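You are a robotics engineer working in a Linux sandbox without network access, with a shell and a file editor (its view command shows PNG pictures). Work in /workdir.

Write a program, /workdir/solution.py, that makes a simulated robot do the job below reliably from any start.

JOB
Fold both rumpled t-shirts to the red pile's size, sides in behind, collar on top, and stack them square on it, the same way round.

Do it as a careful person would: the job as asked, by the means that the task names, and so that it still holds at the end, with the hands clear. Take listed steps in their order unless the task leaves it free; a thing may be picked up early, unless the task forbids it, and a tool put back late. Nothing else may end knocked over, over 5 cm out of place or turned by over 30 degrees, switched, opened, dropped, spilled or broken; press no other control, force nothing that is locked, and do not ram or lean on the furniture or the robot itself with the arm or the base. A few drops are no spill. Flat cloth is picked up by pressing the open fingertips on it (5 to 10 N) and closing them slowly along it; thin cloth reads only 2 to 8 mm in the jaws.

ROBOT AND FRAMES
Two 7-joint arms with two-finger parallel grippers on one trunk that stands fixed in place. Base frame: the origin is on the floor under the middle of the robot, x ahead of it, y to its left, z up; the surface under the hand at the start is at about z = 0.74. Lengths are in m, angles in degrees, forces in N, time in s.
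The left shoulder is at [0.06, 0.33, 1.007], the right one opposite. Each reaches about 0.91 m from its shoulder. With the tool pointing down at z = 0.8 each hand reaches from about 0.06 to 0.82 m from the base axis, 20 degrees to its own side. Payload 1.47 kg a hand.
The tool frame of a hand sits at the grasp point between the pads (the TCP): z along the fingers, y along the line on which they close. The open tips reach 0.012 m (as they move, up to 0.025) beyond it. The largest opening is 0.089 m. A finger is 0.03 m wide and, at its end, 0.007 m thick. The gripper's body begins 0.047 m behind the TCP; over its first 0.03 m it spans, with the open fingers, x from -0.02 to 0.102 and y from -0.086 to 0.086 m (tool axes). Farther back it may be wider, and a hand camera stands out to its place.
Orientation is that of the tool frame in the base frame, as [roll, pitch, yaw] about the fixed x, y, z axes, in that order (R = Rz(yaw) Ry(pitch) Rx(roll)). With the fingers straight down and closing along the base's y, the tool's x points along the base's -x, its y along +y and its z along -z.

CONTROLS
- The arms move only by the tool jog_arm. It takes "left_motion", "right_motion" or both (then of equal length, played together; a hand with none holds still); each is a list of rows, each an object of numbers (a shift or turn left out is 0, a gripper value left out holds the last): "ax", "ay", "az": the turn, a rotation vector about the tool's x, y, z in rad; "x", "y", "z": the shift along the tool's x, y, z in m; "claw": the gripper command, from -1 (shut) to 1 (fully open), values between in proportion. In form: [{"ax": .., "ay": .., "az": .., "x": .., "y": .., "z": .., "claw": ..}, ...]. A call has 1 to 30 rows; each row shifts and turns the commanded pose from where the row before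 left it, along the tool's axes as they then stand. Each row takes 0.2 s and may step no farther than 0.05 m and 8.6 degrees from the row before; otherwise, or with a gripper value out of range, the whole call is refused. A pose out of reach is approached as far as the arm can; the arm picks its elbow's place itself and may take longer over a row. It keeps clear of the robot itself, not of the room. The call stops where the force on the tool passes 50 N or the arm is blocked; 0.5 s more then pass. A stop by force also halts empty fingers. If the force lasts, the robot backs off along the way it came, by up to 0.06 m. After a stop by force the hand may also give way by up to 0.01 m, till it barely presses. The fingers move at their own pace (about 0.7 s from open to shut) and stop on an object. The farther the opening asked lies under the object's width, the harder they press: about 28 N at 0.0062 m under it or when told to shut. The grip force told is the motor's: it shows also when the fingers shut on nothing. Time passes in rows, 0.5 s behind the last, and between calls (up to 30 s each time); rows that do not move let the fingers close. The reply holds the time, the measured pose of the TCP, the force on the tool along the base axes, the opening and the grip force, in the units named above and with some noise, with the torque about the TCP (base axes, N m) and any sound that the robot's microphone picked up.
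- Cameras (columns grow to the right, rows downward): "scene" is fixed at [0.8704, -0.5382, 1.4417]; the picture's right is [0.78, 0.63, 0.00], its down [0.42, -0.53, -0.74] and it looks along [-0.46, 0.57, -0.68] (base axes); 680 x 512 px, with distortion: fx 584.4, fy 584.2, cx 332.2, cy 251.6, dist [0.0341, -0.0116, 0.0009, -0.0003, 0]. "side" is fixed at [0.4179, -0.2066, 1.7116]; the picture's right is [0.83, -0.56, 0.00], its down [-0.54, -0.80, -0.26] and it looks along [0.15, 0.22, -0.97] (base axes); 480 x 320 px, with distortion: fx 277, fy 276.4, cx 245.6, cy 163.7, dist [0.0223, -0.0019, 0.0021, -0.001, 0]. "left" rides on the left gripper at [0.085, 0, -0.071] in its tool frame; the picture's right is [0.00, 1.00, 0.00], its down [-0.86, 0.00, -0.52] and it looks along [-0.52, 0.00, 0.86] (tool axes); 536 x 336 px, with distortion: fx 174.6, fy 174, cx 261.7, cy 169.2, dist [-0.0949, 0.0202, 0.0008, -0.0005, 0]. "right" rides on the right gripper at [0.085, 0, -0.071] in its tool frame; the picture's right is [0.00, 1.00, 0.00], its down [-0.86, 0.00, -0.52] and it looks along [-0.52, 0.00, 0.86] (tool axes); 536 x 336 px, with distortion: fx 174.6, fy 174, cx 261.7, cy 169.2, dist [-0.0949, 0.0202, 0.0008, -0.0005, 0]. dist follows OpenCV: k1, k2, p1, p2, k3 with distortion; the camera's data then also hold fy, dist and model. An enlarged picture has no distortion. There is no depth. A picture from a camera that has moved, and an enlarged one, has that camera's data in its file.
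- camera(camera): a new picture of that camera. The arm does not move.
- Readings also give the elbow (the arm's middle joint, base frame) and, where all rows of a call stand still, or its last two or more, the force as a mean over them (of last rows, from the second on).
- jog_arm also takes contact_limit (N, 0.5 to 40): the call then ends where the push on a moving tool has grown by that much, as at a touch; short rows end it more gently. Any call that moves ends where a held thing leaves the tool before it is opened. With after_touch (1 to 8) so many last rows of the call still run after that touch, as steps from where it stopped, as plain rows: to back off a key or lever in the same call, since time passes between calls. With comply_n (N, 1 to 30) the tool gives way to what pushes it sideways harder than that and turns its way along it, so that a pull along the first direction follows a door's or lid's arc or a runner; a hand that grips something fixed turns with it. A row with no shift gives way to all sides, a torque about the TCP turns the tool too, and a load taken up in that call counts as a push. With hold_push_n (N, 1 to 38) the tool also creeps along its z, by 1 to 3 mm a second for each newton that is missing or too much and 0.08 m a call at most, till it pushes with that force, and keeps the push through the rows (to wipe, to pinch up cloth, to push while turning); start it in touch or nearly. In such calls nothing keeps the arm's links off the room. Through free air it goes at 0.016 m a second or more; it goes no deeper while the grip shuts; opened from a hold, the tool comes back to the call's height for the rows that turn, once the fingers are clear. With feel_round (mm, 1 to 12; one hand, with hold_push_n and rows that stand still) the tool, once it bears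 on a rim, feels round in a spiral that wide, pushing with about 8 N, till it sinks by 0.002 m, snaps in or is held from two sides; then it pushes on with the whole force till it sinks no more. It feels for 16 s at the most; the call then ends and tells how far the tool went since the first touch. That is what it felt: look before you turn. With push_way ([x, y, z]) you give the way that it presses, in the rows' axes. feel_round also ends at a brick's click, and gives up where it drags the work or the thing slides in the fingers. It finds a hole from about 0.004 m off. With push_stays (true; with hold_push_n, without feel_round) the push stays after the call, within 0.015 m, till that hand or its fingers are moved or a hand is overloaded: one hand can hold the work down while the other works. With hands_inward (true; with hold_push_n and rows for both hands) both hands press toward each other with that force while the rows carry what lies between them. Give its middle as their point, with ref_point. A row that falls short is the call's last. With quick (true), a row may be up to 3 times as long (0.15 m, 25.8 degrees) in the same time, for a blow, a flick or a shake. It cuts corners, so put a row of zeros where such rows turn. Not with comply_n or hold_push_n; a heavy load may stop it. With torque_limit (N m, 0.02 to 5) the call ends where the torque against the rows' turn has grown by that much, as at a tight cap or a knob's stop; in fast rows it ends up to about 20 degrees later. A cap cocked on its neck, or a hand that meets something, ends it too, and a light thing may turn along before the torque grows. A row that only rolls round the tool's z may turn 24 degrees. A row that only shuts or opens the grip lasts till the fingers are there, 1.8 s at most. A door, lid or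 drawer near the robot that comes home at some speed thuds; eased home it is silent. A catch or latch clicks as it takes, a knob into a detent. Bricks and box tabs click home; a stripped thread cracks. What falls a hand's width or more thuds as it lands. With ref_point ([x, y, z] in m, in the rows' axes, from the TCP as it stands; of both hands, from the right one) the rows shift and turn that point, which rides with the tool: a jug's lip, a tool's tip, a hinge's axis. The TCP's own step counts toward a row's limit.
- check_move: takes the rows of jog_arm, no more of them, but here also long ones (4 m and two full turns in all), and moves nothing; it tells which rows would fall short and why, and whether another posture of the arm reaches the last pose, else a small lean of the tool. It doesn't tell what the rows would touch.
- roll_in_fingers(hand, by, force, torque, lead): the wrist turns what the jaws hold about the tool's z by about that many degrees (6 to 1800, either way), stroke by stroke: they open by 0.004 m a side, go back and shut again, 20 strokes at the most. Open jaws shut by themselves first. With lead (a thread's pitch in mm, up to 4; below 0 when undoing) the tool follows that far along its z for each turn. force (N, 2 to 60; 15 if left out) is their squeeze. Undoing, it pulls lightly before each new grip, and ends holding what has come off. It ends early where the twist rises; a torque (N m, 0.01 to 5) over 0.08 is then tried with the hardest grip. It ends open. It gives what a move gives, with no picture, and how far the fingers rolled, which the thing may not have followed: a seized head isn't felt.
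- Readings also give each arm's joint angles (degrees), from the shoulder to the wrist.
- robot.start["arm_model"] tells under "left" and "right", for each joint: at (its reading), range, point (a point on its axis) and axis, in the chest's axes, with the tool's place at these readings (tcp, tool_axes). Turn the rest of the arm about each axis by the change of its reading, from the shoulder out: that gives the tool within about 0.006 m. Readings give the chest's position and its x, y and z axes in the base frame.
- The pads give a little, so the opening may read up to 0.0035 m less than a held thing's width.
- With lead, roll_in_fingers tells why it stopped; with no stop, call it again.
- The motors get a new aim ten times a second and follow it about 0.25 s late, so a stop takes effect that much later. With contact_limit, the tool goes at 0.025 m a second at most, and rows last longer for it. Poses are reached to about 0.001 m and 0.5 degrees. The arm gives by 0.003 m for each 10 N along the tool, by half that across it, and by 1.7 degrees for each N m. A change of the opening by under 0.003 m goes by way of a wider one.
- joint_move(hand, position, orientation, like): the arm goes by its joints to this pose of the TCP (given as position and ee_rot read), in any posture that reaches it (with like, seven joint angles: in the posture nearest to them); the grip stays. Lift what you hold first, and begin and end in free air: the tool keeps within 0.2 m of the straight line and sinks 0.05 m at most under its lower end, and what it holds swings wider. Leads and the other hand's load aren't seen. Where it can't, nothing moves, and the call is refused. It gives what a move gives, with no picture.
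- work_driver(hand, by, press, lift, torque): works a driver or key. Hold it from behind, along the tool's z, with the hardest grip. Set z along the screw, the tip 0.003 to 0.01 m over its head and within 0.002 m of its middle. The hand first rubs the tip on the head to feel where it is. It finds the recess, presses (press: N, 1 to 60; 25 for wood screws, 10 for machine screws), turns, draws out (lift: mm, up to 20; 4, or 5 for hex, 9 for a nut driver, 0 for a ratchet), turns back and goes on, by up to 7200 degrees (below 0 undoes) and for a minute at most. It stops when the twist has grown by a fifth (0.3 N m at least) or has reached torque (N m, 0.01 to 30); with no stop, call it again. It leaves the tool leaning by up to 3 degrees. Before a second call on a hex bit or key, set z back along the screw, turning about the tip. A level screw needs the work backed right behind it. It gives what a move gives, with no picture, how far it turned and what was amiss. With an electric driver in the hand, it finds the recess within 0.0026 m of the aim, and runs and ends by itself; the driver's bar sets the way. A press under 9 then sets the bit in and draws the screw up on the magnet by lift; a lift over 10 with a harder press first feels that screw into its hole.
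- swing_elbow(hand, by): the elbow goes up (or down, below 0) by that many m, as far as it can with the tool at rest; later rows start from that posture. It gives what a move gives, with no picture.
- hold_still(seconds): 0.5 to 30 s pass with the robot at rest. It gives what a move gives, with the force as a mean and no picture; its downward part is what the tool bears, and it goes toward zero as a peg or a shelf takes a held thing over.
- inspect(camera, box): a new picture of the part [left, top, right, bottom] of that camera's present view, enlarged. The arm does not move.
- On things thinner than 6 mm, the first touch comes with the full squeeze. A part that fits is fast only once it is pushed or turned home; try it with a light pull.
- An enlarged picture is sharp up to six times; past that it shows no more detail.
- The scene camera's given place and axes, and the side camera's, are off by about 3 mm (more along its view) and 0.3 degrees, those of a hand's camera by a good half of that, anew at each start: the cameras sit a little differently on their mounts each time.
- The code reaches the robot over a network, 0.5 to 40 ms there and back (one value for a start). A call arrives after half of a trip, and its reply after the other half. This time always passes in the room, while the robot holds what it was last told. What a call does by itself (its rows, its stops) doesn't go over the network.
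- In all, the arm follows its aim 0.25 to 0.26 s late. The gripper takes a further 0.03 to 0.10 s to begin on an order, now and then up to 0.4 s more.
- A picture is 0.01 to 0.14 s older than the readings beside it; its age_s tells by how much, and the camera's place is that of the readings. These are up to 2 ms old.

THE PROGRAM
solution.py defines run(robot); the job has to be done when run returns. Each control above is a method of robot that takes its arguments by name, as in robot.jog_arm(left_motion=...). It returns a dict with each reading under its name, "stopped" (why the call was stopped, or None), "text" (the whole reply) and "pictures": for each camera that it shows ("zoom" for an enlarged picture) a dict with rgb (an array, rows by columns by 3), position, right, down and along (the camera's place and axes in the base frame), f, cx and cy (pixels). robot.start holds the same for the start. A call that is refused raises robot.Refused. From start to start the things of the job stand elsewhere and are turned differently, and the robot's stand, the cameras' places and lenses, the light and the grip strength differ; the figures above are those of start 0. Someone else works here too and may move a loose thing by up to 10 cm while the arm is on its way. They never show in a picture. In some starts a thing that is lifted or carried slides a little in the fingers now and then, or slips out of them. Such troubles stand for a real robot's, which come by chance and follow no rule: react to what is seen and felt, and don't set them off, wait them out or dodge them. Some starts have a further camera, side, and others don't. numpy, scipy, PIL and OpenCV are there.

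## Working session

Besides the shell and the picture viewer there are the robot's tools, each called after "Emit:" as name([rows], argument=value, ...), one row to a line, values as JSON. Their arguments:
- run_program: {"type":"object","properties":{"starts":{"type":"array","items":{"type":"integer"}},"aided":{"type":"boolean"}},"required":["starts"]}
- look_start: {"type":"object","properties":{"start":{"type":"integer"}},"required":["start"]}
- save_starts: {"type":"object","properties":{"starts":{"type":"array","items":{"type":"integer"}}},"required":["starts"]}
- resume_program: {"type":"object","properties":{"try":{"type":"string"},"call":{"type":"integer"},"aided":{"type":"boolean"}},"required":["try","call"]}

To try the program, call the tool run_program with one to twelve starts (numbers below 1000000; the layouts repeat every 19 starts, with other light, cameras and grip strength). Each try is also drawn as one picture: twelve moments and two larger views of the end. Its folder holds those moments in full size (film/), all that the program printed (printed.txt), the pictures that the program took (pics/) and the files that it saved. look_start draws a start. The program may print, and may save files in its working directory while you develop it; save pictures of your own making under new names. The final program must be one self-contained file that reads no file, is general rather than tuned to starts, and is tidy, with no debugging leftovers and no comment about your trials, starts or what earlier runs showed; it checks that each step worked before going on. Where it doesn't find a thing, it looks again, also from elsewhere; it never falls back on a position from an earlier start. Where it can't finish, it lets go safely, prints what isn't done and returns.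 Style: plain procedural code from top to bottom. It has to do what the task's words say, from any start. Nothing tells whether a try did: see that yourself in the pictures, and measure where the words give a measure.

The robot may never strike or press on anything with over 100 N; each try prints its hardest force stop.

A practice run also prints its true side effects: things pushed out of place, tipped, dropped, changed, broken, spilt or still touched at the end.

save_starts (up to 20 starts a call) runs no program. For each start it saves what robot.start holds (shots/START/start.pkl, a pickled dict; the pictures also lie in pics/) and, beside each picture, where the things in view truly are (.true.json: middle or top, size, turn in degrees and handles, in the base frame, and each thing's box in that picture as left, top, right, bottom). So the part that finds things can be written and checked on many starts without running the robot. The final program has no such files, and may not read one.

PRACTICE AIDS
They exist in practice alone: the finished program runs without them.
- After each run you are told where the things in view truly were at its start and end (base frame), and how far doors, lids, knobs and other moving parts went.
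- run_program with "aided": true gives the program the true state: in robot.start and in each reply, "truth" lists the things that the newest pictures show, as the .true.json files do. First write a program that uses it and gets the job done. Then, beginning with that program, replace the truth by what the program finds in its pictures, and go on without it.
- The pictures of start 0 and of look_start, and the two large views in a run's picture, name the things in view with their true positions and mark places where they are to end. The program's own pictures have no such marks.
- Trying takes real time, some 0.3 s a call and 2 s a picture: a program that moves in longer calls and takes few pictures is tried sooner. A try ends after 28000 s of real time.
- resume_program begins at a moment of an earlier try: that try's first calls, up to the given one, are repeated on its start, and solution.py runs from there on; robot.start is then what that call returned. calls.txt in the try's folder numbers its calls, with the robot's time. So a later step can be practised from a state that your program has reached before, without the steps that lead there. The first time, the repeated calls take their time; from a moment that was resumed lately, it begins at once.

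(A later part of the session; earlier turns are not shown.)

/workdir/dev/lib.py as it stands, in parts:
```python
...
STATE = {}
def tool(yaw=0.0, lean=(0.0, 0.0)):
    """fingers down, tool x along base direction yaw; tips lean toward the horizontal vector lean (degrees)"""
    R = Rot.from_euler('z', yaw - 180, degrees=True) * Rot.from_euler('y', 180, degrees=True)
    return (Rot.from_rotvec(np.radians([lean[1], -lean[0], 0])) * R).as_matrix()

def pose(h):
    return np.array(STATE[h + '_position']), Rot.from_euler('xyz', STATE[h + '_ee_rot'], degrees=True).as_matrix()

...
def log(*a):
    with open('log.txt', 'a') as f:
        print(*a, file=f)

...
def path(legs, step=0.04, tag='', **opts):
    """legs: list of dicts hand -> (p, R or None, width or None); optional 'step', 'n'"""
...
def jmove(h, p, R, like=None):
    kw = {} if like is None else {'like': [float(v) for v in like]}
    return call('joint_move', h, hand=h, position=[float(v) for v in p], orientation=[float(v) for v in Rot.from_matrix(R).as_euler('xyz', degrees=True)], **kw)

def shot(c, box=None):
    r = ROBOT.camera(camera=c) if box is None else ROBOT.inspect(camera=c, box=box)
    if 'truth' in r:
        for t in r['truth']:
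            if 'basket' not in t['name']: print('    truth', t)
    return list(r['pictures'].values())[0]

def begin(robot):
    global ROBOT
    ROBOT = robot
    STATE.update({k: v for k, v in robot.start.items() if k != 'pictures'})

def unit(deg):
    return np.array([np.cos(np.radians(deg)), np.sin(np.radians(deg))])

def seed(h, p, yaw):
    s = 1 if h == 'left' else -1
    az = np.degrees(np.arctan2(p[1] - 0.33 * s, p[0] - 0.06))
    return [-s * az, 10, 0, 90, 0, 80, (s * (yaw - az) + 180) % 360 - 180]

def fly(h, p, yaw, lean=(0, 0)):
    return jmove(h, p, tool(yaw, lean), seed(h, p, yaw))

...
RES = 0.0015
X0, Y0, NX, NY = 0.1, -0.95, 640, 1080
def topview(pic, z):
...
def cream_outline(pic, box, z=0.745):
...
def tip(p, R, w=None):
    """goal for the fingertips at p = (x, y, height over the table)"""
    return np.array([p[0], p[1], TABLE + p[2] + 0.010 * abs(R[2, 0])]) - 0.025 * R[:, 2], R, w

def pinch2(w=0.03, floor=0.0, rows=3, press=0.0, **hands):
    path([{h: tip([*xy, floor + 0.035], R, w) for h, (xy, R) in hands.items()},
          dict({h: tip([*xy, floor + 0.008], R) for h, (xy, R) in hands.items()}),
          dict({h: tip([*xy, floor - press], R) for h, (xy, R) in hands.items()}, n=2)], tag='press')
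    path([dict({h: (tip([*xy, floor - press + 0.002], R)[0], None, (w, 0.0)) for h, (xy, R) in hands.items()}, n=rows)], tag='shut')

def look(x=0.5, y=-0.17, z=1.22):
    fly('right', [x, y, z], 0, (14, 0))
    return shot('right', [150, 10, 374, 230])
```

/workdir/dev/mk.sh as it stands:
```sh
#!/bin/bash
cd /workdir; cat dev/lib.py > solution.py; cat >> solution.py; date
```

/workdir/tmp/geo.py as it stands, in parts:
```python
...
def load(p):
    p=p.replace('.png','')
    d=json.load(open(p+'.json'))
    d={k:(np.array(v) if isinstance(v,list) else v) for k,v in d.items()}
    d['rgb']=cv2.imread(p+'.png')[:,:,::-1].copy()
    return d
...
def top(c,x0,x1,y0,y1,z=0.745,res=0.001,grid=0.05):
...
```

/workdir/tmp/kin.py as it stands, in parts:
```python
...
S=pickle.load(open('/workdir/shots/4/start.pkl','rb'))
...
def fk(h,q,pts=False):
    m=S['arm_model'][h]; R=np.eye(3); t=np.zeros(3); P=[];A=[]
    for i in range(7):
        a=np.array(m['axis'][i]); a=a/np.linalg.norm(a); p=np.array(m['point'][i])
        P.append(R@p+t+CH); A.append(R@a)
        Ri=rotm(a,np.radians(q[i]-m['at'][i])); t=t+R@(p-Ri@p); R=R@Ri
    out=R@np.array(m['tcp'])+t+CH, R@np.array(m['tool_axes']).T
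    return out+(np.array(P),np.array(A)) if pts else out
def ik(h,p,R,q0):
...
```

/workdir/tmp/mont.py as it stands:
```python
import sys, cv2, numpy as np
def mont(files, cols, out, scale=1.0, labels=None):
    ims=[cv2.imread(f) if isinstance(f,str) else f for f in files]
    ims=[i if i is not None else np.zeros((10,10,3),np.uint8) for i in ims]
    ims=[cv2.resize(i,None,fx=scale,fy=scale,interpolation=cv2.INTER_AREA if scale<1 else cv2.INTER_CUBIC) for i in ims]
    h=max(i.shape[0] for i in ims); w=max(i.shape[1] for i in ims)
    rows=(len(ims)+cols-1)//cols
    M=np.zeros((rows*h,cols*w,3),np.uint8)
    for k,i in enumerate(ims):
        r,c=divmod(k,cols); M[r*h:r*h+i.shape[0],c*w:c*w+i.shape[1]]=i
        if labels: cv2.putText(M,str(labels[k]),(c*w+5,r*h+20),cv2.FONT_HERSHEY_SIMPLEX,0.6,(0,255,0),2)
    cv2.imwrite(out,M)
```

Emit:
run_program(starts=[12,13,14,15,16,17,18,19,38,57])

```text
start 12: the program ran to its end; ended at 11 s after 9 calls; force stops 0; side effects: none; picture: runs/012_start12/film.png
truly, at the start (base frame, m): yellow t-shirt middle [0.601, 0.312, 0.753]; cream t-shirt middle [0.563, -0.223, 0.751]; sample basket middle [0.614, 0.334, 0.765], turned -80.0 degrees
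truly, at the end (base frame, m): yellow t-shirt middle [0.601, 0.312, 0.753]; cream t-shirt middle [0.563, -0.223, 0.751]; folded red t-shirt middle [0.566, -0.525, 0.771], turned -89.0 degrees; folded red t-shirt middle [0.565, -0.533, 0.75], turned -91.0 degrees
pile [ 0.564 -0.526] 0.212 0.178 0.0

start 13: the program ran to its end; ended at 10 s after 9 calls; force stops 0; side effects: none; picture: runs/012_start13/film.png
truly, at the start (base frame, m): yellow t-shirt middle [0.521, 0.192, 0.753]; cream t-shirt middle [0.536, -0.313, 0.751]; sample basket middle [0.535, 0.212, 0.765], turned -84.0 degrees
truly, at the end (base frame, m): yellow t-shirt middle [0.521, 0.192, 0.753]; cream t-shirt middle [0.536, -0.313, 0.751]; folded red t-shirt middle [0.516, -0.625, 0.771], turned -89.0 degrees; folded red t-shirt middle [0.515, -0.633, 0.75], turned -91.0 degrees
pile [ 0.517 -0.626] 0.211 0.179 1.818

start 14: the program ran to its end; ended at 10 s after 9 calls; force stops 0; side effects: none; picture: runs/012_start14/film.png
truly, at the start (base frame, m): yellow t-shirt middle [0.543, 0.234, 0.753]; cream t-shirt middle [0.513, -0.215, 0.751]; sample basket middle [0.56, 0.253, 0.765], turned -92.0 degrees
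truly, at the end (base frame, m): yellow t-shirt middle [0.543, 0.234, 0.753]; cream t-shirt middle [0.513, -0.215, 0.751]; folded red t-shirt middle [0.516, -0.525, 0.771], turned -89.0 degrees; folded red t-shirt middle [0.515, -0.533, 0.75], turned -91.0 degrees
pile [ 0.516 -0.525] 0.211 0.18 0.924

start 15: the program ran to its end; ended at 10 s after 9 calls; force stops 0; side effects: none; picture: runs/012_start15/film.png
truly, at the start (base frame, m): yellow t-shirt middle [0.435, 0.21, 0.753]; cream t-shirt middle [0.486, -0.285, 0.751]; sample basket middle [0.454, 0.227, 0.765], turned -99.0 degrees
truly, at the end (base frame, m): yellow t-shirt middle [0.435, 0.21, 0.753]; cream t-shirt middle [0.486, -0.285, 0.751]; folded red t-shirt middle [0.416, -0.575, 0.771], turned -89.0 degrees; folded red t-shirt middle [0.415, -0.583, 0.75], turned -91.0 degrees
pile [ 0.417 -0.579] 0.212 0.179 2.684

start 16: the program ran to its end; ended at 9 s after 9 calls; force stops 0; side effects: none; picture: runs/012_start16/film.png
truly, at the start (base frame, m): yellow t-shirt middle [0.452, 0.341, 0.753]; cream t-shirt middle [0.461, -0.228, 0.751]; sample basket middle [0.465, 0.363, 0.765], turned -81.0 degrees
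truly, at the end (base frame, m): yellow t-shirt middle [0.452, 0.341, 0.753]; cream t-shirt middle [0.461, -0.228, 0.751]; folded red t-shirt middle [0.416, -0.525, 0.771], turned -89.0 degrees; folded red t-shirt middle [0.415, -0.533, 0.75], turned -91.0 degrees
pile [ 0.417 -0.524] 0.21 0.179 1.818

start 17: the program ran to its end; ended at 11 s after 9 calls; force stops 0; side effects: none; picture: runs/012_start17/film.png
truly, at the start (base frame, m): yellow t-shirt middle [0.444, 0.209, 0.753]; cream t-shirt middle [0.401, -0.317, 0.751]; sample basket middle [0.46, 0.229, 0.765], turned -89.0 degrees
truly, at the end (base frame, m): yellow t-shirt middle [0.444, 0.209, 0.753]; cream t-shirt middle [0.401, -0.317, 0.751]; folded red t-shirt middle [0.416, -0.625, 0.771], turned -89.0 degrees; folded red t-shirt middle [0.415, -0.633, 0.75], turned -91.0 degrees
pile [ 0.419 -0.623] 0.212 0.176 1.818

start 18: the program ran to its end; ended at 10 s after 9 calls; force stops 0; side effects: none; picture: runs/012_start18/film.png
truly, at the start (base frame, m): yellow t-shirt middle [0.446, 0.179, 0.753]; cream t-shirt middle [0.484, -0.289, 0.751]; sample basket middle [0.456, 0.203, 0.765], turned -72.0 degrees
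truly, at the end (base frame, m): yellow t-shirt middle [0.446, 0.179, 0.753]; cream t-shirt middle [0.484, -0.289, 0.751]; folded red t-shirt middle [0.416, -0.575, 0.771], turned -89.0 degrees; folded red t-shirt middle [0.415, -0.583, 0.75], turned -91.0 degrees
pile [ 0.418 -0.577] 0.21 0.177 1.848

start 19: the program ran to its end; ended at 10 s after 9 calls; force stops 0; side effects: none; picture: runs/012_start19/film.png
truly, at the start (base frame, m): yellow t-shirt middle [0.612, 0.185, 0.753]; cream t-shirt middle [0.611, -0.268, 0.751]; sample basket middle [0.628, 0.205, 0.765], turned -89.0 degrees
truly, at the end (base frame, m): yellow t-shirt middle [0.612, 0.185, 0.753]; cream t-shirt middle [0.611, -0.268, 0.751]; folded red t-shirt middle [0.616, -0.575, 0.771], turned -89.0 degrees; folded red t-shirt middle [0.615, -0.584, 0.75], turned -91.0 degrees
pile [ 0.617 -0.573] 0.213 0.178 0.0

start 38: the program ran to its end; ended at 10 s after 9 calls; force stops 0; side effects: none; picture: runs/012_start38/film.png
truly, at the start (base frame, m): yellow t-shirt middle [0.612, 0.185, 0.753]; cream t-shirt middle [0.611, -0.268, 0.751]; sample basket middle [0.628, 0.205, 0.765], turned -89.0 degrees
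truly, at the end (base frame, m): yellow t-shirt middle [0.612, 0.185, 0.753]; cream t-shirt middle [0.611, -0.268, 0.751]; folded red t-shirt middle [0.616, -0.575, 0.771], turned -89.0 degrees; folded red t-shirt middle [0.615, -0.583, 0.75], turned -91.0 degrees
pile [ 0.616 -0.574] 0.213 0.178 0.0

start 57: the program ran to its end; ended at 10 s after 9 calls; force stops 0; side effects: none; picture: runs/012_start57/film.png
truly, at the start (base frame, m): yellow t-shirt middle [0.612, 0.185, 0.753]; cream t-shirt middle [0.611, -0.268, 0.751]; sample basket middle [0.628, 0.205, 0.765], turned -89.0 degrees
truly, at the end (base frame, m): yellow t-shirt middle [0.612, 0.185, 0.753]; cream t-shirt middle [0.611, -0.268, 0.751]; folded red t-shirt middle [0.616, -0.575, 0.771], turned -89.0 degrees; folded red t-shirt middle [0.615, -0.584, 0.75], turned -91.0 degrees
pile [ 0.614 -0.577] 0.211 0.179 1.848
```

```bash
cd /workdir; ls runs/011_start0/pics | grep png; tail -42 runs/011_start4/log.txt | grep -v '^    l' | cut -c1-130; python3 - <<'E'
import sys,glob; sys.path.insert(0,'tmp')
from geo import *
ims=[];lab=[]
for s in range(19):
    r=glob.glob('runs/01[12]_start%d'%s)[0]
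    f=sorted(glob.glob(r+'/pics/*right.png'))[1]; g=sorted(glob.glob(r+'/pics/*left.png'))[1]
    a=top(load(f),0.1,0.95,-1.0,0.0,0.745,0.004,0); b=top(load(g),0.1,0.95,0.0,0.72,0.745,0.004,0)
    ims.append(np.hstack([b,a])); lab.append(s)
mont(ims,4,'tmp/a.png',1,lab)
E
```

```text
000_left.png
000_right.png
000_scene.png
000_side.png
004_right.png
005_left.png
006_zoom.png
007_zoom.png
009_right.png
010_zoom.png
joint_move right t=3.8 real=4
    r p=[0.52, -0.3, 1.22] F=[-0.5, 0.3, -0.4] w=0.0890 g=0 q=[4, -16, 1, 100, -2, 75, 4]
joint_move left t=7.7 real=4
    r p=[0.52, -0.3, 1.22] F=[-0.3, 1.0, -0.1] w=0.0890 g=0 q=[4, -16, 1, 100, -2, 75, 4]
joint_move right t=10.4 real=2
    r p=[0.498, -0.567, 1.121] F=[-0.9, -0.7, 0.7] w=0.0890 g=0 q=[-34, -11, 0, 110, 14, 63, -38]
joint_move right t=13.9 real=3
    r p=[0.516, -0.696, 0.9] F=[-0.1, -0.3, -0.3] w=0.0890 g=0 q=[-25, 26, -17, 94, 9, 61, -134]
jog_arm  rows=5 t=16.2 real=3
    r p=[0.517, -0.697, 0.76] F=[0.1, 0.8, -0.1] w=0.0890 g=0 q=[-27, 39, -13, 100, 12, 43, -137]
jog_arm  rows=4 t=18.2 real=4
    r p=[0.515, -0.66, 0.76] F=[0.5, 0.3, 0.0] w=0.0890 g=0 q=[-22, 35, -15, 106, 12, 41, -134]
jog_arm  rows=2 t=19.8 real=5
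    r p=[0.516, -0.622, 0.76] F=[1.1, 0.5, -0.4] w=0.0890 g=0 q=[-19, 32, -14, 111, 12, 38, -131]
jog_arm  rows=5 t=21.4 real=2
    r p=[0.515, -0.642, 0.914] F=[-0.2, -0.2, 0.0] w=0.0890 g=0 q=[-20, 19, -16, 102, 6, 60, -128]
joint_move right t=24.0 real=2
    r p=[0.496, -0.516, 1.12] F=[-0.1, -0.6, 0.1] w=0.0890 g=0 q=[-26, -16, -2, 116, 11, 61, -31]
joint_move right t=26.3 real=2
    r p=[0.513, -0.391, 0.9] F=[-0.9, -0.3, 0.0] w=0.0890 g=0 q=[-12, 2, 4, 126, 0, 52, -98]
jog_arm  rows=9 t=29.4 real=27
    r p=[0.511, -0.46, 0.76] F=[-0.5, -0.1, -0.5] w=0.0890 g=0 q=[-14, 21, -1, 129, 0, 31, -106]
jog_arm  rows=5 t=30.9 real=9
    r p=[0.514, -0.441, 0.915] F=[0.5, 0.8, -0.8] w=0.0890 g=0 q=[-13, 3, -1, 122, 0, 55, -104]
joint_move right t=32.9 real=2
    r p=[0.494, -0.566, 1.12] F=[0.0, -0.4, -1.2] w=0.0890 g=0 q=[-33, -12, 0, 111, 13, 63, -38]
```

View /workdir/tmp/a.png

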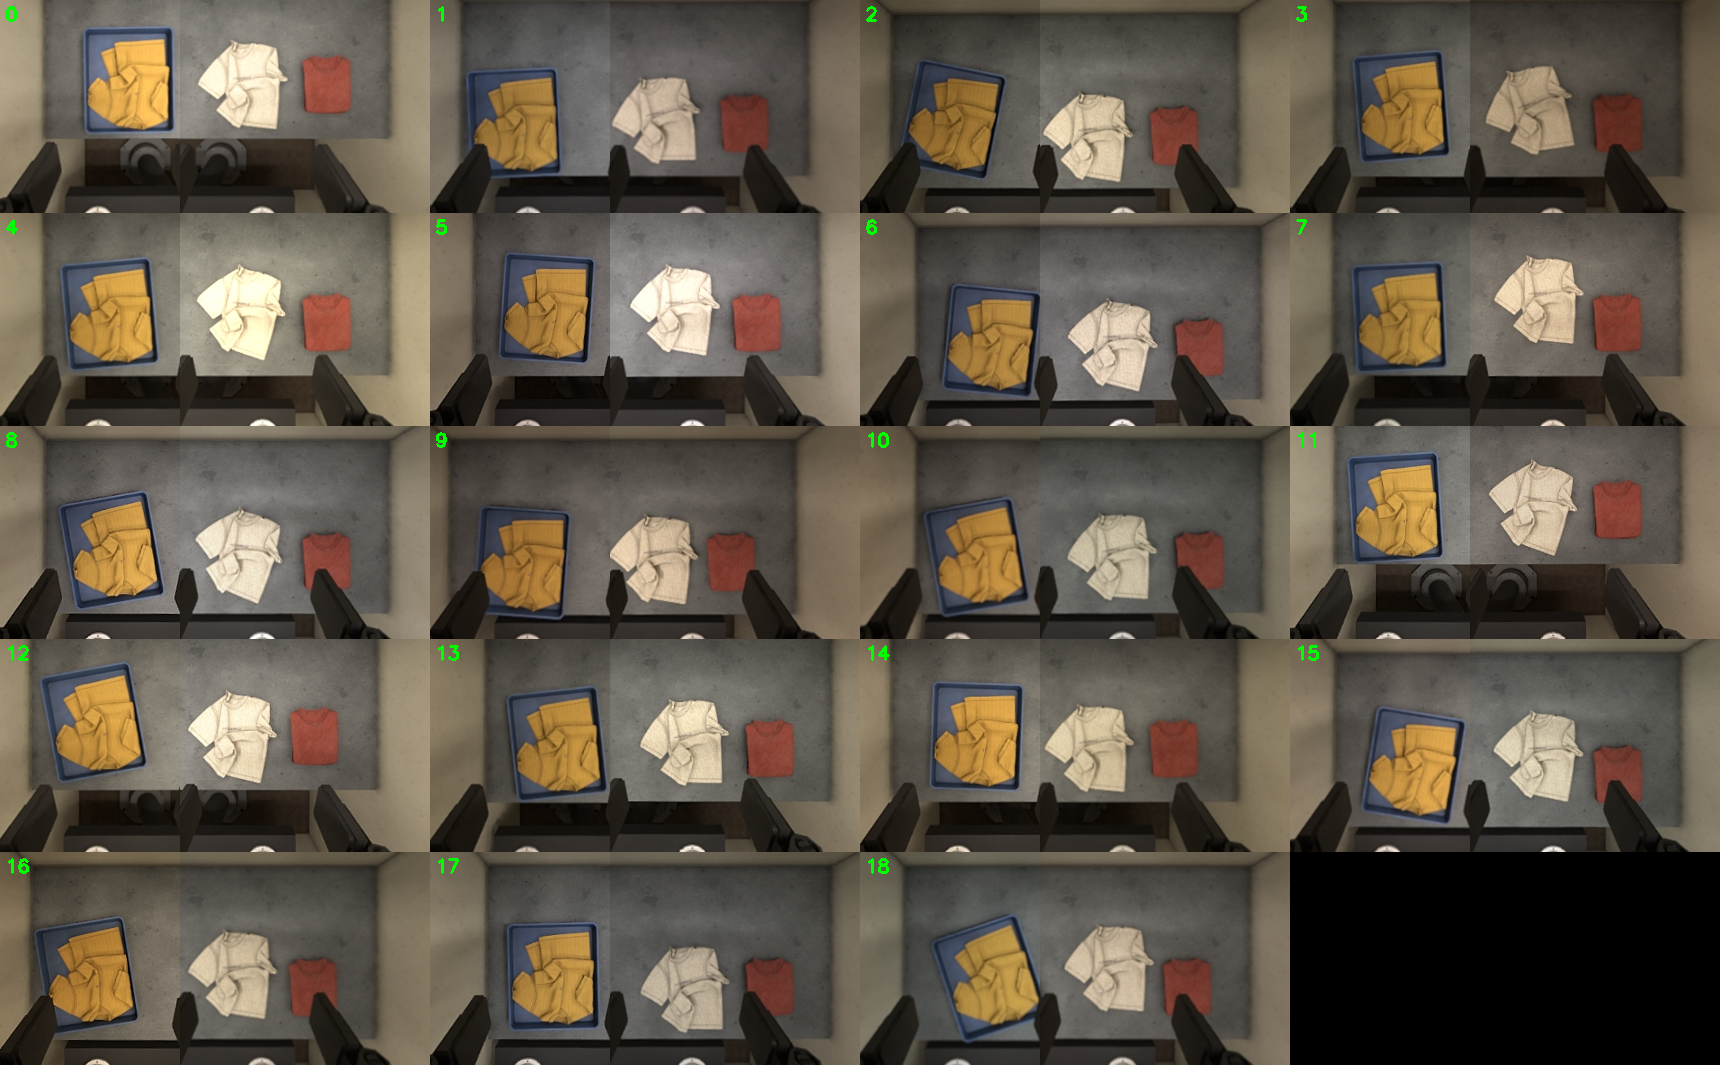

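```bash
cd /workdir; python3 - <<'E'
import sys,glob; sys.path.insert(0,'tmp')
from geo import *
ims=[];lab=[]
for k in ['019','029']:
  for s in [61,99,118]:
    ims.append(top(load('runs/010_start%d/pics/%s_zoom.png'%(s,k)),0.35,0.70,-0.46,0.05,0.747,0.0008)); lab.append(s)
for s in [61,99,118]:
    f=sorted(glob.glob('runs/010_start%d/pics/*scene.png'%s))[1]; ims.append(cv2.resize(cv2.imread(f),(580,437))); lab.append(s)
mont(ims,3,'tmp/a.png',1,lab)
E
grep -A2 -E "hang|lay" runs/010_start61/log.txt runs/010_start118/log.txt | cut -c14-150
```

```text
t61/log.txt:jog_arm hang rows=13 t=19.6 real=94
t61/log.txt-    l p=[0.66, -0.014, 1.121] F=[0.8, -2.2, -0.2] w=0.0041 g=29 q=[32, 47, 5, 27, -13, 92, -55]
t61/log.txt-    r p=[0.692, -0.394, 1.145] F=[-0.4, 2.3, -0.4] w=0.0027 g=28 q=[13, 19, -26, 71, 12, 72, 78]

t61/log.txt:jog_arm lay rows=25 t=27.4 real=123
t61/log.txt-    l p=[0.45, 0.1, 1.015] F=[-0.2, -0.4, -0.5] w=0.0891 g=0 q=[47, -5, -16, 115, -1, 70, -29]
t61/log.txt-    r p=[0.449, -0.395, 1.015] F=[1.1, -0.5, 0.5] w=0.0883 g=0 q=[115, -49, -82, 97, 131, -91, -84]

t118/log.txt:jog_arm hang rows=13 t=19.7 real=72
t118/log.txt-    l p=[0.665, -0.005, 1.127] F=[-0.4, -3.8, -0.1] w=0.0038 g=28 q=[31, 49, 6, 22, -14, 94, -57]
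t118/log.txt-    r p=[0.693, -0.394, 1.146] F=[-0.5, 3.5, -0.3] w=0.0048 g=17 q=[3, 19, -12, 70, 8, 72, 80]

t118/log.txt:jog_arm lay rows=25 t=27.6 real=102
t118/log.txt-    l p=[0.45, 0.102, 1.015] F=[0.0, 0.3, 0.1] w=0.0885 g=0 q=[50, -5, -18, 114, -2, 70, -28]
t118/log.txt-    r p=[0.448, -0.394, 1.014] F=[-0.4, 0.1, 0.6] w=0.0890 g=0 q=[115, -48, -82, 98, 132, -90, -84]
```

View /workdir/tmp/a.png

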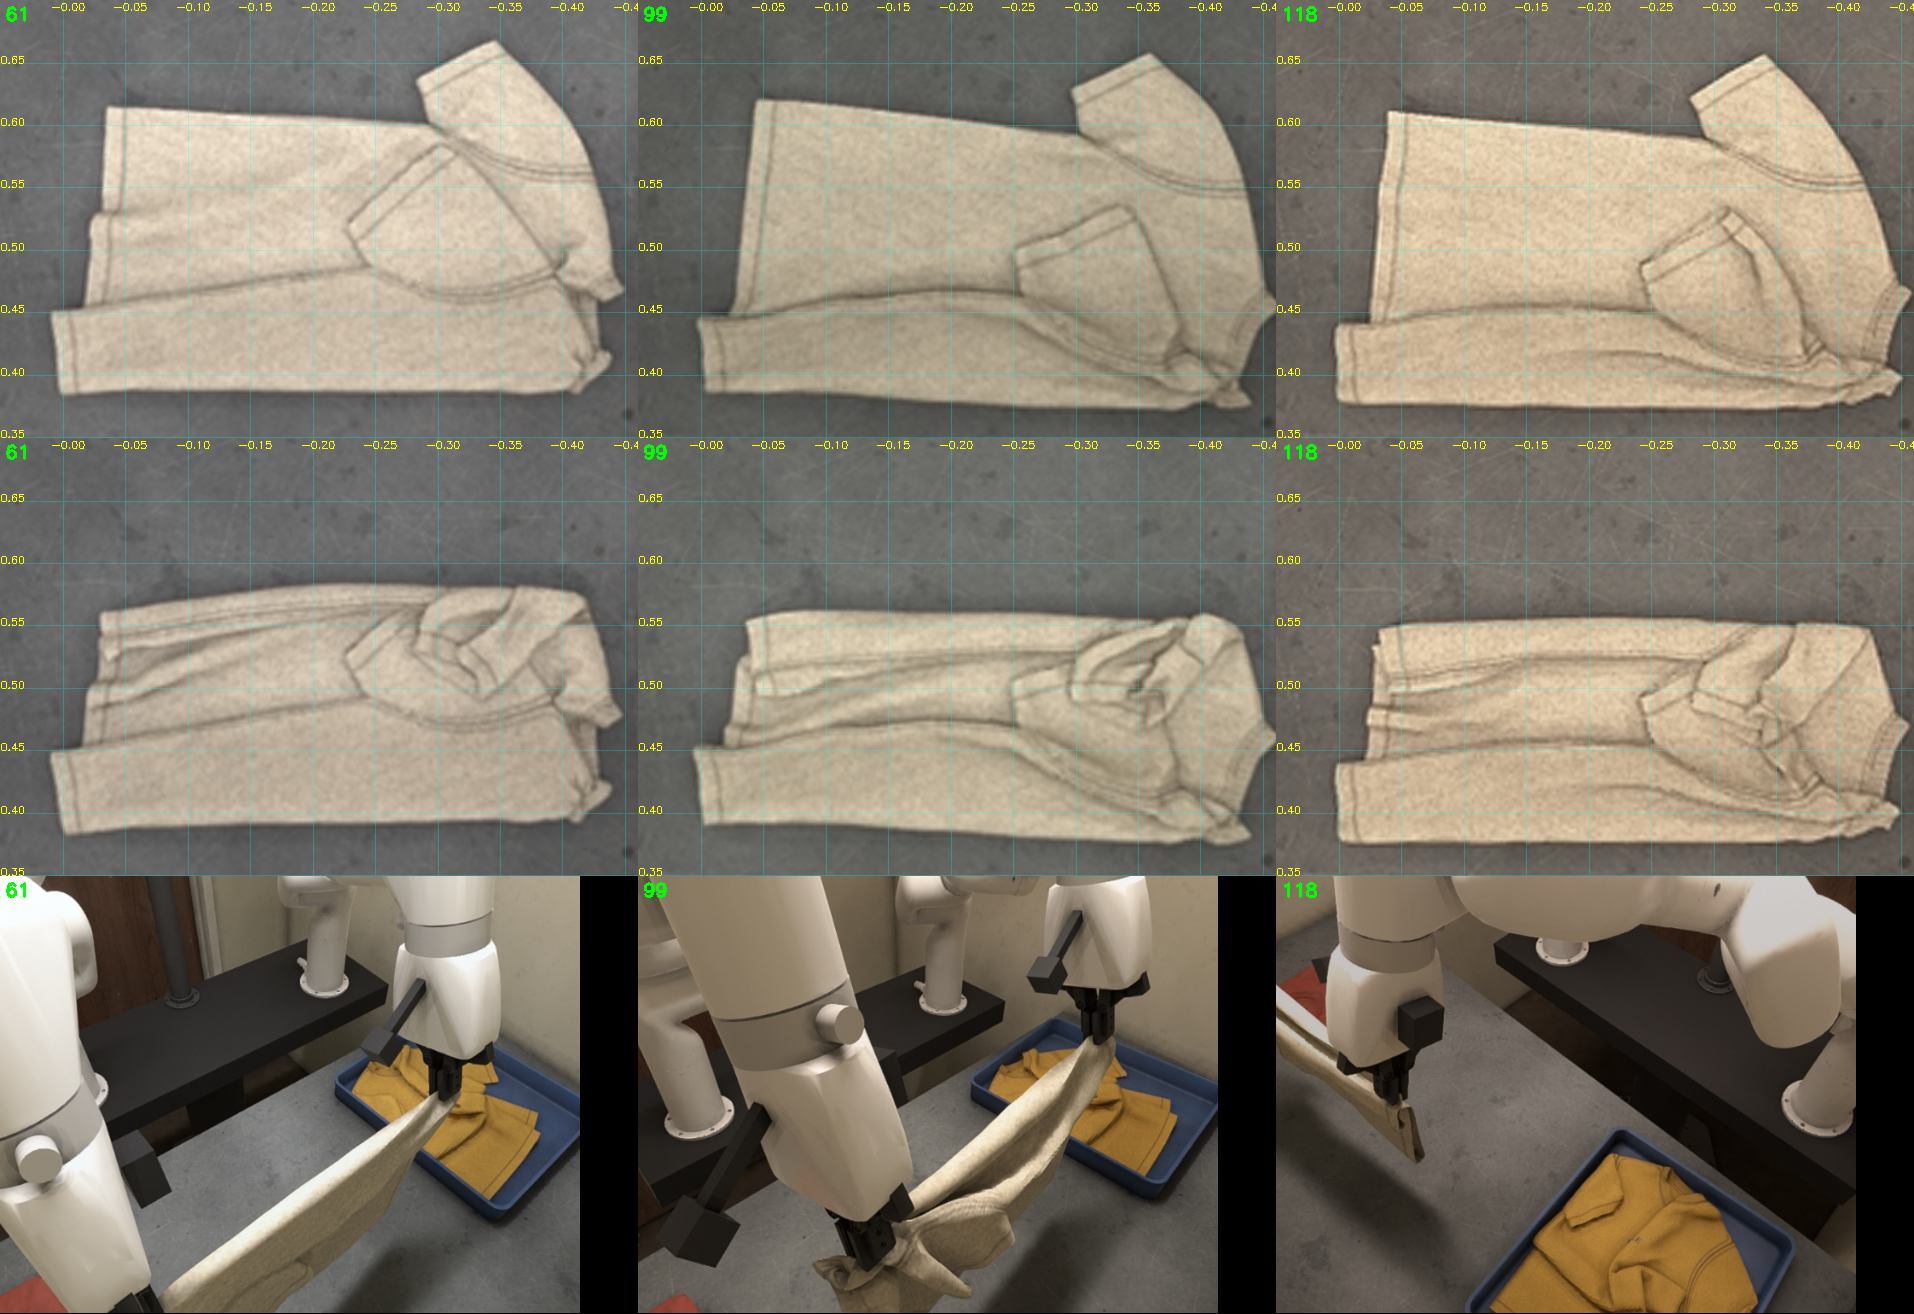

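```bash
cd /workdir; cat > tmp/fit.py <<'E'
import sys; sys.path.insert(0,'/workdir/tmp'); sys.path.insert(0,'/workdir/dev')
from kin import *
from lib import tool, seed
a,B,P,A=fk('right',np.zeros(7),True); print(a.round(3)); print(P.round(3)); print(A.round(2)); print(np.array(S['arm_model']['right']['range']))
data=[]
for z in [0.765,0.9,1.05,1.2]:
  for lean in [(-20,0),(0,0),(15,0),(30,0),(45,0),(0,25),(20,25),(-10,20),(35,20)]:
    r=0.42; q=[0,10,0,90,0,80,0]; R=tool(0,lean)
    while True:
        q,e=ik('right',np.array([0.06+r,-0.33,z]),R,q)
        if e>1e-3: break
        r+=0.005
    data.append((z,lean,r-0.005,R[:,2]))
def wrist(z,r,t,k):
    d=np.array([r,0,z-1.007])-k[0]*t
    al=d@t; perp=np.linalg.norm(d-al*t)
    return np.hypot(al,perp-k[1])-k[2]
f=least_squares(lambda k:[wrist(z,r,t,k) for z,l,r,t in data if r>0.43],[0.27,0.076,0.65])
print(f.x)
for z,l,r,t in data: print(z,l,round(r,3),round(wrist(z,r,t,f.x),3))
E
python3 tmp/fit.py
```

```text
[-0.041 -0.33   1.889]
[[ 0.06  -0.33   1.007]
 [ 0.06  -0.33   1.007]
 [ 0.06  -0.33   1.3  ]
 [ 0.113 -0.33   1.3  ]
 [ 0.035 -0.33   1.642]
 [ 0.035 -0.33   1.642]
 [-0.041 -0.33   1.739]]
[[ 0.  0.  1.]
 [ 0.  1.  0.]
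 [ 0.  0.  1.]
 [ 0.  1.  0.]
 [-0. -0.  1.]
 [-0.  1.  0.]
 [-0. -0.  1.]]
[[-175.  175.]
 [-116.  118.]
 [-175.  175.]
 [  -3.  181.]
 [-175.  175.]
 [ -95.  178.]
 [-175.  175.]]
[0.24727521 0.07535793 0.64831253]
0.765 (-20, 0) 0.635 0.001
0.765 (0, 0) 0.725 0.001
0.765 (15, 0) 0.785 0.0
0.765 (30, 0) 0.835 0.001
0.765 (45, 0) 0.865 -0.0
0.765 (0, 25) 0.715 -0.001
0.765 (20, 25) 0.795 0.002
0.765 (-10, 20) 0.675 -0.0
0.765 (35, 20) 0.84 -0.001
0.9 (-20, 0) 0.615 -0.002
0.9 (0, 0) 0.71 0.002
0.9 (15, 0) 0.775 -0.0
0.9 (30, 0) 0.835 0.002
0.9 (45, 0) 0.875 -0.001
0.9 (0, 25) 0.705 0.0
0.9 (20, 25) 0.79 0.0
0.9 (-10, 20) 0.66 -0.0
0.9 (35, 20) 0.845 -0.0
1.05 (-20, 0) 0.56 -0.0
1.05 (0, 0) 0.655 -0.0
1.05 (15, 0) 0.73 0.0
1.05 (30, 0) 0.8 0.001
1.05 (45, 0) 0.855 -0.0
1.05 (0, 25) 0.655 -0.002
1.05 (20, 25) 0.75 -0.002
1.05 (-10, 20) 0.61 0.001
1.05 (35, 20) 0.815 -0.002
1.2 (-20, 0) 0.455 0.002
1.2 (0, 0) 0.55 -0.001
1.2 (15, 0) 0.64 0.002
1.2 (30, 0) 0.72 -0.001
1.2 (45, 0) 0.795 -0.0
1.2 (0, 25) 0.56 -0.001
1.2 (20, 25) 0.67 -0.001
1.2 (-10, 20) 0.505 -0.001
1.2 (35, 20) 0.75 0.001
```

Emit:
save_starts(starts=[156,175,194,213])

```text
shots/156: start.pkl, pics/000_scene.true.json, pics/000_right.true.json, pics/000_left.true.json, pics/000_side.true.json
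shots/175: start.pkl, pics/000_scene.true.json, pics/000_right.true.json, pics/000_left.true.json, pics/000_side.true.json
shots/194: start.pkl, pics/000_scene.true.json, pics/000_right.true.json, pics/000_left.true.json, pics/000_side.true.json
shots/213: start.pkl, pics/000_scene.true.json, pics/000_right.true.json, pics/000_left.true.json, pics/000_side.true.json
```

```bash
cd /workdir; python3 - <<'E'
import pickle
print({round(pickle.load(open('shots/%d/start.pkl'%s,'rb'))['pictures']['scene']['f'],1):s for s in [4,23,42,61,80,99,118,137,156,175,194,213]})
E
cat >> dev/lib.py <<'E'

def slack(h, tcp, R):
    d = tcp - [0.06, 0.33 if h == 'left' else -0.33, 1.007] - 0.247 * R[:, 2]
    al = d @ R[:, 2]
    return 0.648 - np.hypot(al, np.linalg.norm(d - al * R[:, 2]) - 0.075)

def G(h, p, yaw, lean=(0, 0), w=None, level=False):
    out = np.array(p[:2]) - [0.06, 0.33 if h == 'left' else -0.33]
    out = out / np.linalg.norm(out)
    if level:
        out = unit(yaw) * np.sign(out @ unit(yaw))
    for extra in range(0, 56):
        g = tip(p, tool(yaw, np.array(lean) + extra * out), w)
        if slack(h, g[0], g[1]) > 0.012:
            break
    return g

def L(left=None, right=None, **kw):
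    d = dict(kw)
    if left: d['left'] = G('left', *left)
    if right: d['right'] = G('right', *right)
    return d

def flyto(h, p, yaw, lean=(0, 0), level=False):
    g = G(h, p, yaw, lean, level=level)
    return jmove(h, g[0], g[1], seed(h, p, yaw))

def pinch3(w, floor=0.0, **hands):
    """hands: h=(xy, yaw, lean)"""
    Rs = {h: G(h, [*a[0], floor + 0.035], a[1], a[2] if len(a) > 2 else (0, 0), level=True)[1] for h, a in hands.items()}
    pinch2(w, floor, 1, 0.0, **{h: (hands[h][0], Rs[h]) for h in hands})
    log('   pinched', {h: (np.round(hands[h][0], 3).tolist(), STATE[h + '_width']) for h in hands})

def red_rect(pic, z=0.782):
    im, ok = topview(pic, z)
    m = (ok & (im[:, :, 0] > 1.7 * im[:, :, 1]) & (im[:, :, 0] > 40)).astype('u1')
    m[:int((0.3 - X0) / RES)] = 0
    m = cv2.morphologyEx(m, cv2.MORPH_OPEN, np.ones((5, 5)))
    c = max(cv2.findContours(m, cv2.RETR_EXTERNAL, cv2.CHAIN_APPROX_NONE)[0], key=cv2.contourArea)[:, 0]
    P = np.c_[X0 + RES * c[:, 1], Y0 + RES * c[:, 0]].astype('f4')
    (x, y), (a, b), t = cv2.minAreaRect(P)
    if a < b: a, b, t = b, a, t + 90
    return np.array([x, y]), a, b, (t + 90) % 180 - 90
E
dev/mk.sh <<'E'

def run(robot):
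    begin(robot)
    import pickle
    fs = FS
    v = fs.index(round(robot.start['pictures']['scene']['f'], 1))
    t0 = time.time()
    sh = [[0.683, -0.193], [0.674, -0.180], [0.664, -0.166]][v % 3]
    wp = [0.045, 0.055][v // 3 % 2]
    midcuff = v % 2
    bite = [0.018, 0.028][v // 2 % 2]
    apex = [0.07, 0.12, 0.17][v // 4]
    lyaw = [-35, -55][v // 2 % 2]
    log('variant', v, sh, wp, midcuff, bite, apex, lyaw)
    fly('right', [0.55, -0.36, 1.0], 10)
    fly('left', [0.45, -0.1, 0.95], -50)
    hem = np.array([0.486, -0.12]) + 0.05 * unit(220) + 0.014 * unit(-50)
    pinch3(0.045, left=(hem, -50))
    path([L(([0.44, -0.13, 0.07], -55)), L(([0.42, -0.03, 0.10], -65), ([*sh, 0.08], 10, (0, 0), wp))], step=0.049)
    pinch3(wp, right=(sh, 10))
    yl = -0.018; yr = yl - 0.345
    Xn = 0.42
    path([L(([0.50, -0.01, 0.2], -75), ([0.70, -0.29, 0.2], -40)),
          L(([0.70, yl, 0.39], -90, (10, 0)), ([0.73, yr, 0.39], -90, (15, 0)))], step=0.049, tag='hang')
    g = G('right', [0.73, yr - 0.05, 0.39], -90, (15, 0))
    path([dict(right=(g[0],), step=0.004)], contact_limit=1.2, tag='stretch')
    a, b = [pose(h)[0] + 0.025 * pose(h)[1][:, 2] for h in ('left', 'right')]
    span = np.linalg.norm(a - b) - 0.004
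    log('span', span)
    yr = yl - span
    T = (25, 0)
    path([L(([0.73, yl, 0.37], -90, T), ([0.78, yr + 0.004, 0.37], -90, T)),
          L(([0.72, yl, 0.31], -90, T), ([0.75, yr + 0.002, 0.31], -90, T)),
          L(([Xn + 0.08, yl, 0.09], -90, T), ([Xn + 0.08, yr, 0.09], -90, (20, 0))),
          L(([Xn + 0.01, yl, 0.012], -90, T), ([Xn + 0.01, yr, 0.012], -90, (20, 0))),
          L(([Xn + 0.006, yl, 0.013], -90, T, 0.025), ([Xn + 0.006, yr, 0.013], -90, (20, 0), 0.025), n=2),
          L(([Xn - 0.02, yl, 0.04], -90, T), ([Xn - 0.02, yr, 0.04], -90, (15, 0))),
          L(([0.45, 0.1, 0.2], -60, (0, 0), 0.089), ([0.48, yr, 0.2], -60, (0, 0), 0.089))], step=0.04, tag='lay')
    fly('left', [0.5, 0.28, 1.05], -45)
    pic = look(0.52, -0.2)
    box = (0.3, 0.9, -0.485, 0.08)
    C = cream_outline(pic, box)
    cuff = C[np.argmax(C @ unit(-15))]; hem = C[np.argmax(C @ unit(55))]
    near = np.median(C[(C[:, 0] < C[:, 0].min() + 0.03) & (C[:, 1] > -0.33) & (C[:, 1] < -0.08), 0])
    log('cuff', cuff, 'hem', hem, 'near', near)
    Xf = near + 0.178
    if midcuff:
        a = cuff + 0.035 * unit(115) - (bite - 0.015) * unit(25); ya = 115
    else:
        a = cuff + [-(bite - 0.015) - 0.004, 0.01]; ya = 90
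    b = hem + [-(bite - 0.015), -0.018]
    mr, ml = a[0] - Xf - 0.015, b[0] - Xf - 0.012
    flyto('right', [*a, 0.12], ya); flyto('left', [*b, 0.12], -90)
    pinch3(0.03, left=(b, -90), right=(a, ya))
    F = (30, 0); yb = 180 - ya
    path([L(([Xf + ml * 0.6, b[1], ml * 0.7 + 0.005], -90), ([Xf + mr * 0.6, a[1], mr * 0.7], ya)),
          L(([Xf - ml * 0.3, b[1], ml * 0.8 + 0.005], -90, F), ([Xf - mr * 0.3, a[1], mr * 0.8], 90, F)),
          L(([Xf - ml, b[1], 0.014], -90, F), ([Xf - mr, a[1], 0.022], yb, F)),
          L(([Xf - ml - 0.004, b[1], 0.015], -90, F, 0.025), ([Xf - mr - 0.004, a[1], 0.023], yb, F, 0.025), n=2),
          L(([Xf - ml - 0.03, b[1], 0.045], -90, F), ([Xf - mr - 0.03, a[1], 0.05], yb, (20, 0))),
          L(([0.45, 0.1, 0.2], -60, (0, 0), 0.089), ([0.48, a[1], 0.2], 60, (0, 0), 0.089))], step=0.04, tag='fold')
    fly('left', [0.5, 0.28, 1.05], -45)
    pic = look(0.52, -0.2)
    C = cream_outline(pic, box)
    def sides(y):
        x = C[abs(C[:, 1] - y) < 0.004, 0]
        return x.min(), x.max()
    def ends(x):
        y = C[abs(C[:, 0] - x) < 0.008, 1]
        return y.min(), y.max()
    cn, cf = sides(C[:, 1].min() + 0.06); hn, hf = sides(C[:, 1].max() - 0.045)
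    a = np.array([cn + 0.018, ends(cn + 0.022)[0] + 0.008]); b = np.array([cf - 0.018, ends(cf - 0.022)[0] + 0.008])
    yh = min(ends(hn + 0.02)[1], ends(hf - 0.02)[1]) - 0.008
    A = np.array([hn + 0.018, yh]); B = np.array([hf - 0.018, yh])
    log('half', a, b, A, B)
    flyto('right', [*b, 0.12], 0); flyto('left', [*a, 0.1], lyaw, level=True)
    pinch3(0.04, left=(a, lyaw), right=(b, 0))
    def at(f, h): return [*(a + (A - a) * f), h], [*(b + (B - b) * f), h]
    F = (0, -25)
    legs = []
    for f, h, yw in [(0.17, apex * 0.7, lyaw * 0.7), (0.5, apex, 0), (0.83, apex * 0.6 + 0.01, -lyaw * 0.4), (1, 0.022, -lyaw * 0.5)]:
        p, q = at(f, h)
        legs.append(L((p, yw, (12, -25)), (q, 0, (0, -25 * min(1, f * 1.5)))))
    legs.append(L((p + np.array([0, 0.004, 0.001]), yw, (12, -25), 0.025), (q + np.array([0, 0.004, 0.001]), 0, F, 0.025), n=2))
    legs.append(L((p + np.array([0, 0.03, 0.04]), yw, (12, -25)), (q + np.array([0, 0.03, 0.04]), 0, F)))
    legs.append(L(([0.42, 0.15, 0.2], 0, (0, 0), 0.089), ([0.58, -0.1, 0.2], 0, (0, 0), 0.089)))
    path(legs, tag='half')
    fly('left', [0.5, 0.28, 1.05], -45)
    # fetch
    fly('right', [0.516, -0.70, 0.9], 90)
    R = tool(90)
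    path([dict(right=tip([0.516, -0.70, -0.005], R, 0.089)), dict(right=tip([0.516, -0.47, -0.005], R), step=0.025),
          dict(right=tip([0.516, -0.49, -0.005], R)), dict(right=tip([0.516, -0.49, 0.15], R))], step=0.04, tag='fetch')
    pic = look(0.52, -0.25, 1.18)
    c, Lp, Wp, tp = red_rect(pic)
    C = cream_outline(pic, (0.3, 0.9, c[1] + 0.1, 0.08), 0.755)
    fn, ff = sides(C[:, 1].min() + 0.04)
    a = np.array([fn + 0.018, ends(fn + 0.022)[0] + 0.01]); b = np.array([ff - 0.018, ends(ff - 0.022)[0] + 0.01])
    Ln = C[:, 1].max() - (a[1] + b[1]) / 2
    s = np.linalg.norm(a - b) / 2
    log('pile', c, Lp, Wp, tp, 'grip', a, b, Ln)
    flyto('right', [*b, 0.12], 0); flyto('left', [*a, 0.1], 0, (22, 0))
    pinch3(0.05, 0.001, left=(a, 0, (22, 0)), right=(b, 0))
    m = (a + b) / 2
    def both(p, h, yaw, ll, rl, w=None, **kw):
        d = s * unit(yaw)
        return L(([*(p - d), h], yaw, ll, w), ([*(p + d), h], yaw, rl, w), **kw)
    u = unit(tp); H = 0.042; yw = tp - 90
    n = c - u * (Lp / 2 - 0.005)
    path([both(m + [0, 0.03], 0.10, 0, (20, -20), (0, 0)),
          both(m + [0.02, 0.10], 0.20, -25, (12, -25), (0, 5)),
          both(m + [0.04, 0.10], Ln + 0.06, -60, (5, -22), (5, 5)),
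          both(n + u * (Ln + 0.005), H + Ln + 0.015, yw, (10, -20), (15, 5))], step=0.04, tag='carry')
    shot('scene'); shot('side')
    path([both(n + u * Ln * 0.97, H + Ln - 0.035, yw, (20, -20), (20, 5)),
          both(n + u * Ln * 0.4, H + Ln * 0.48, yw, (22, -20), (22, 5)),
          both(n + u * 0.008, H + 0.015, yw, (22, -20), (20, 5)),
          both(n + u * 0.004, H + 0.016, yw, (22, -20), (20, 5), 0.035, n=2),
          both(n - u * 0.025, H + 0.055, yw, (22, -20), (15, 5)),
          L(([0.42, -0.05, 0.25], -60, (0, 0), 0.089), ([0.48, -0.45, 0.25], -60, (0, 0), 0.089))], step=0.04, tag='stack')
    fly('left', [0.5, 0.28, 1.05], -45)
    look(0.52, -0.36, 1.12)
    print('real', time.time() - t0)
E
python3 - <<'E'
import pickle
fs=[round(pickle.load(open('/workdir/shots/%d/start.pkl'%s,'rb'))['pictures']['scene']['f'],1) for s in [4,23,42,61,80,99,118,137,156,175,194,213]]
open('/workdir/dev/lib.py','a').write('\nFS = %s\n'%fs)
open('/workdir/solution.py','a').write('\nFS = %s\n'%fs)
E
```

```text
{615.3: 4, 491.7: 23, 692.6: 42, 575.6: 61, 560.8: 80, 580.1: 99, 595.4: 118, 562.8: 137, 555.1: 156, 593.3: 175, 574.5: 194, 578.3: 213}
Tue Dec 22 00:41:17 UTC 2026
```

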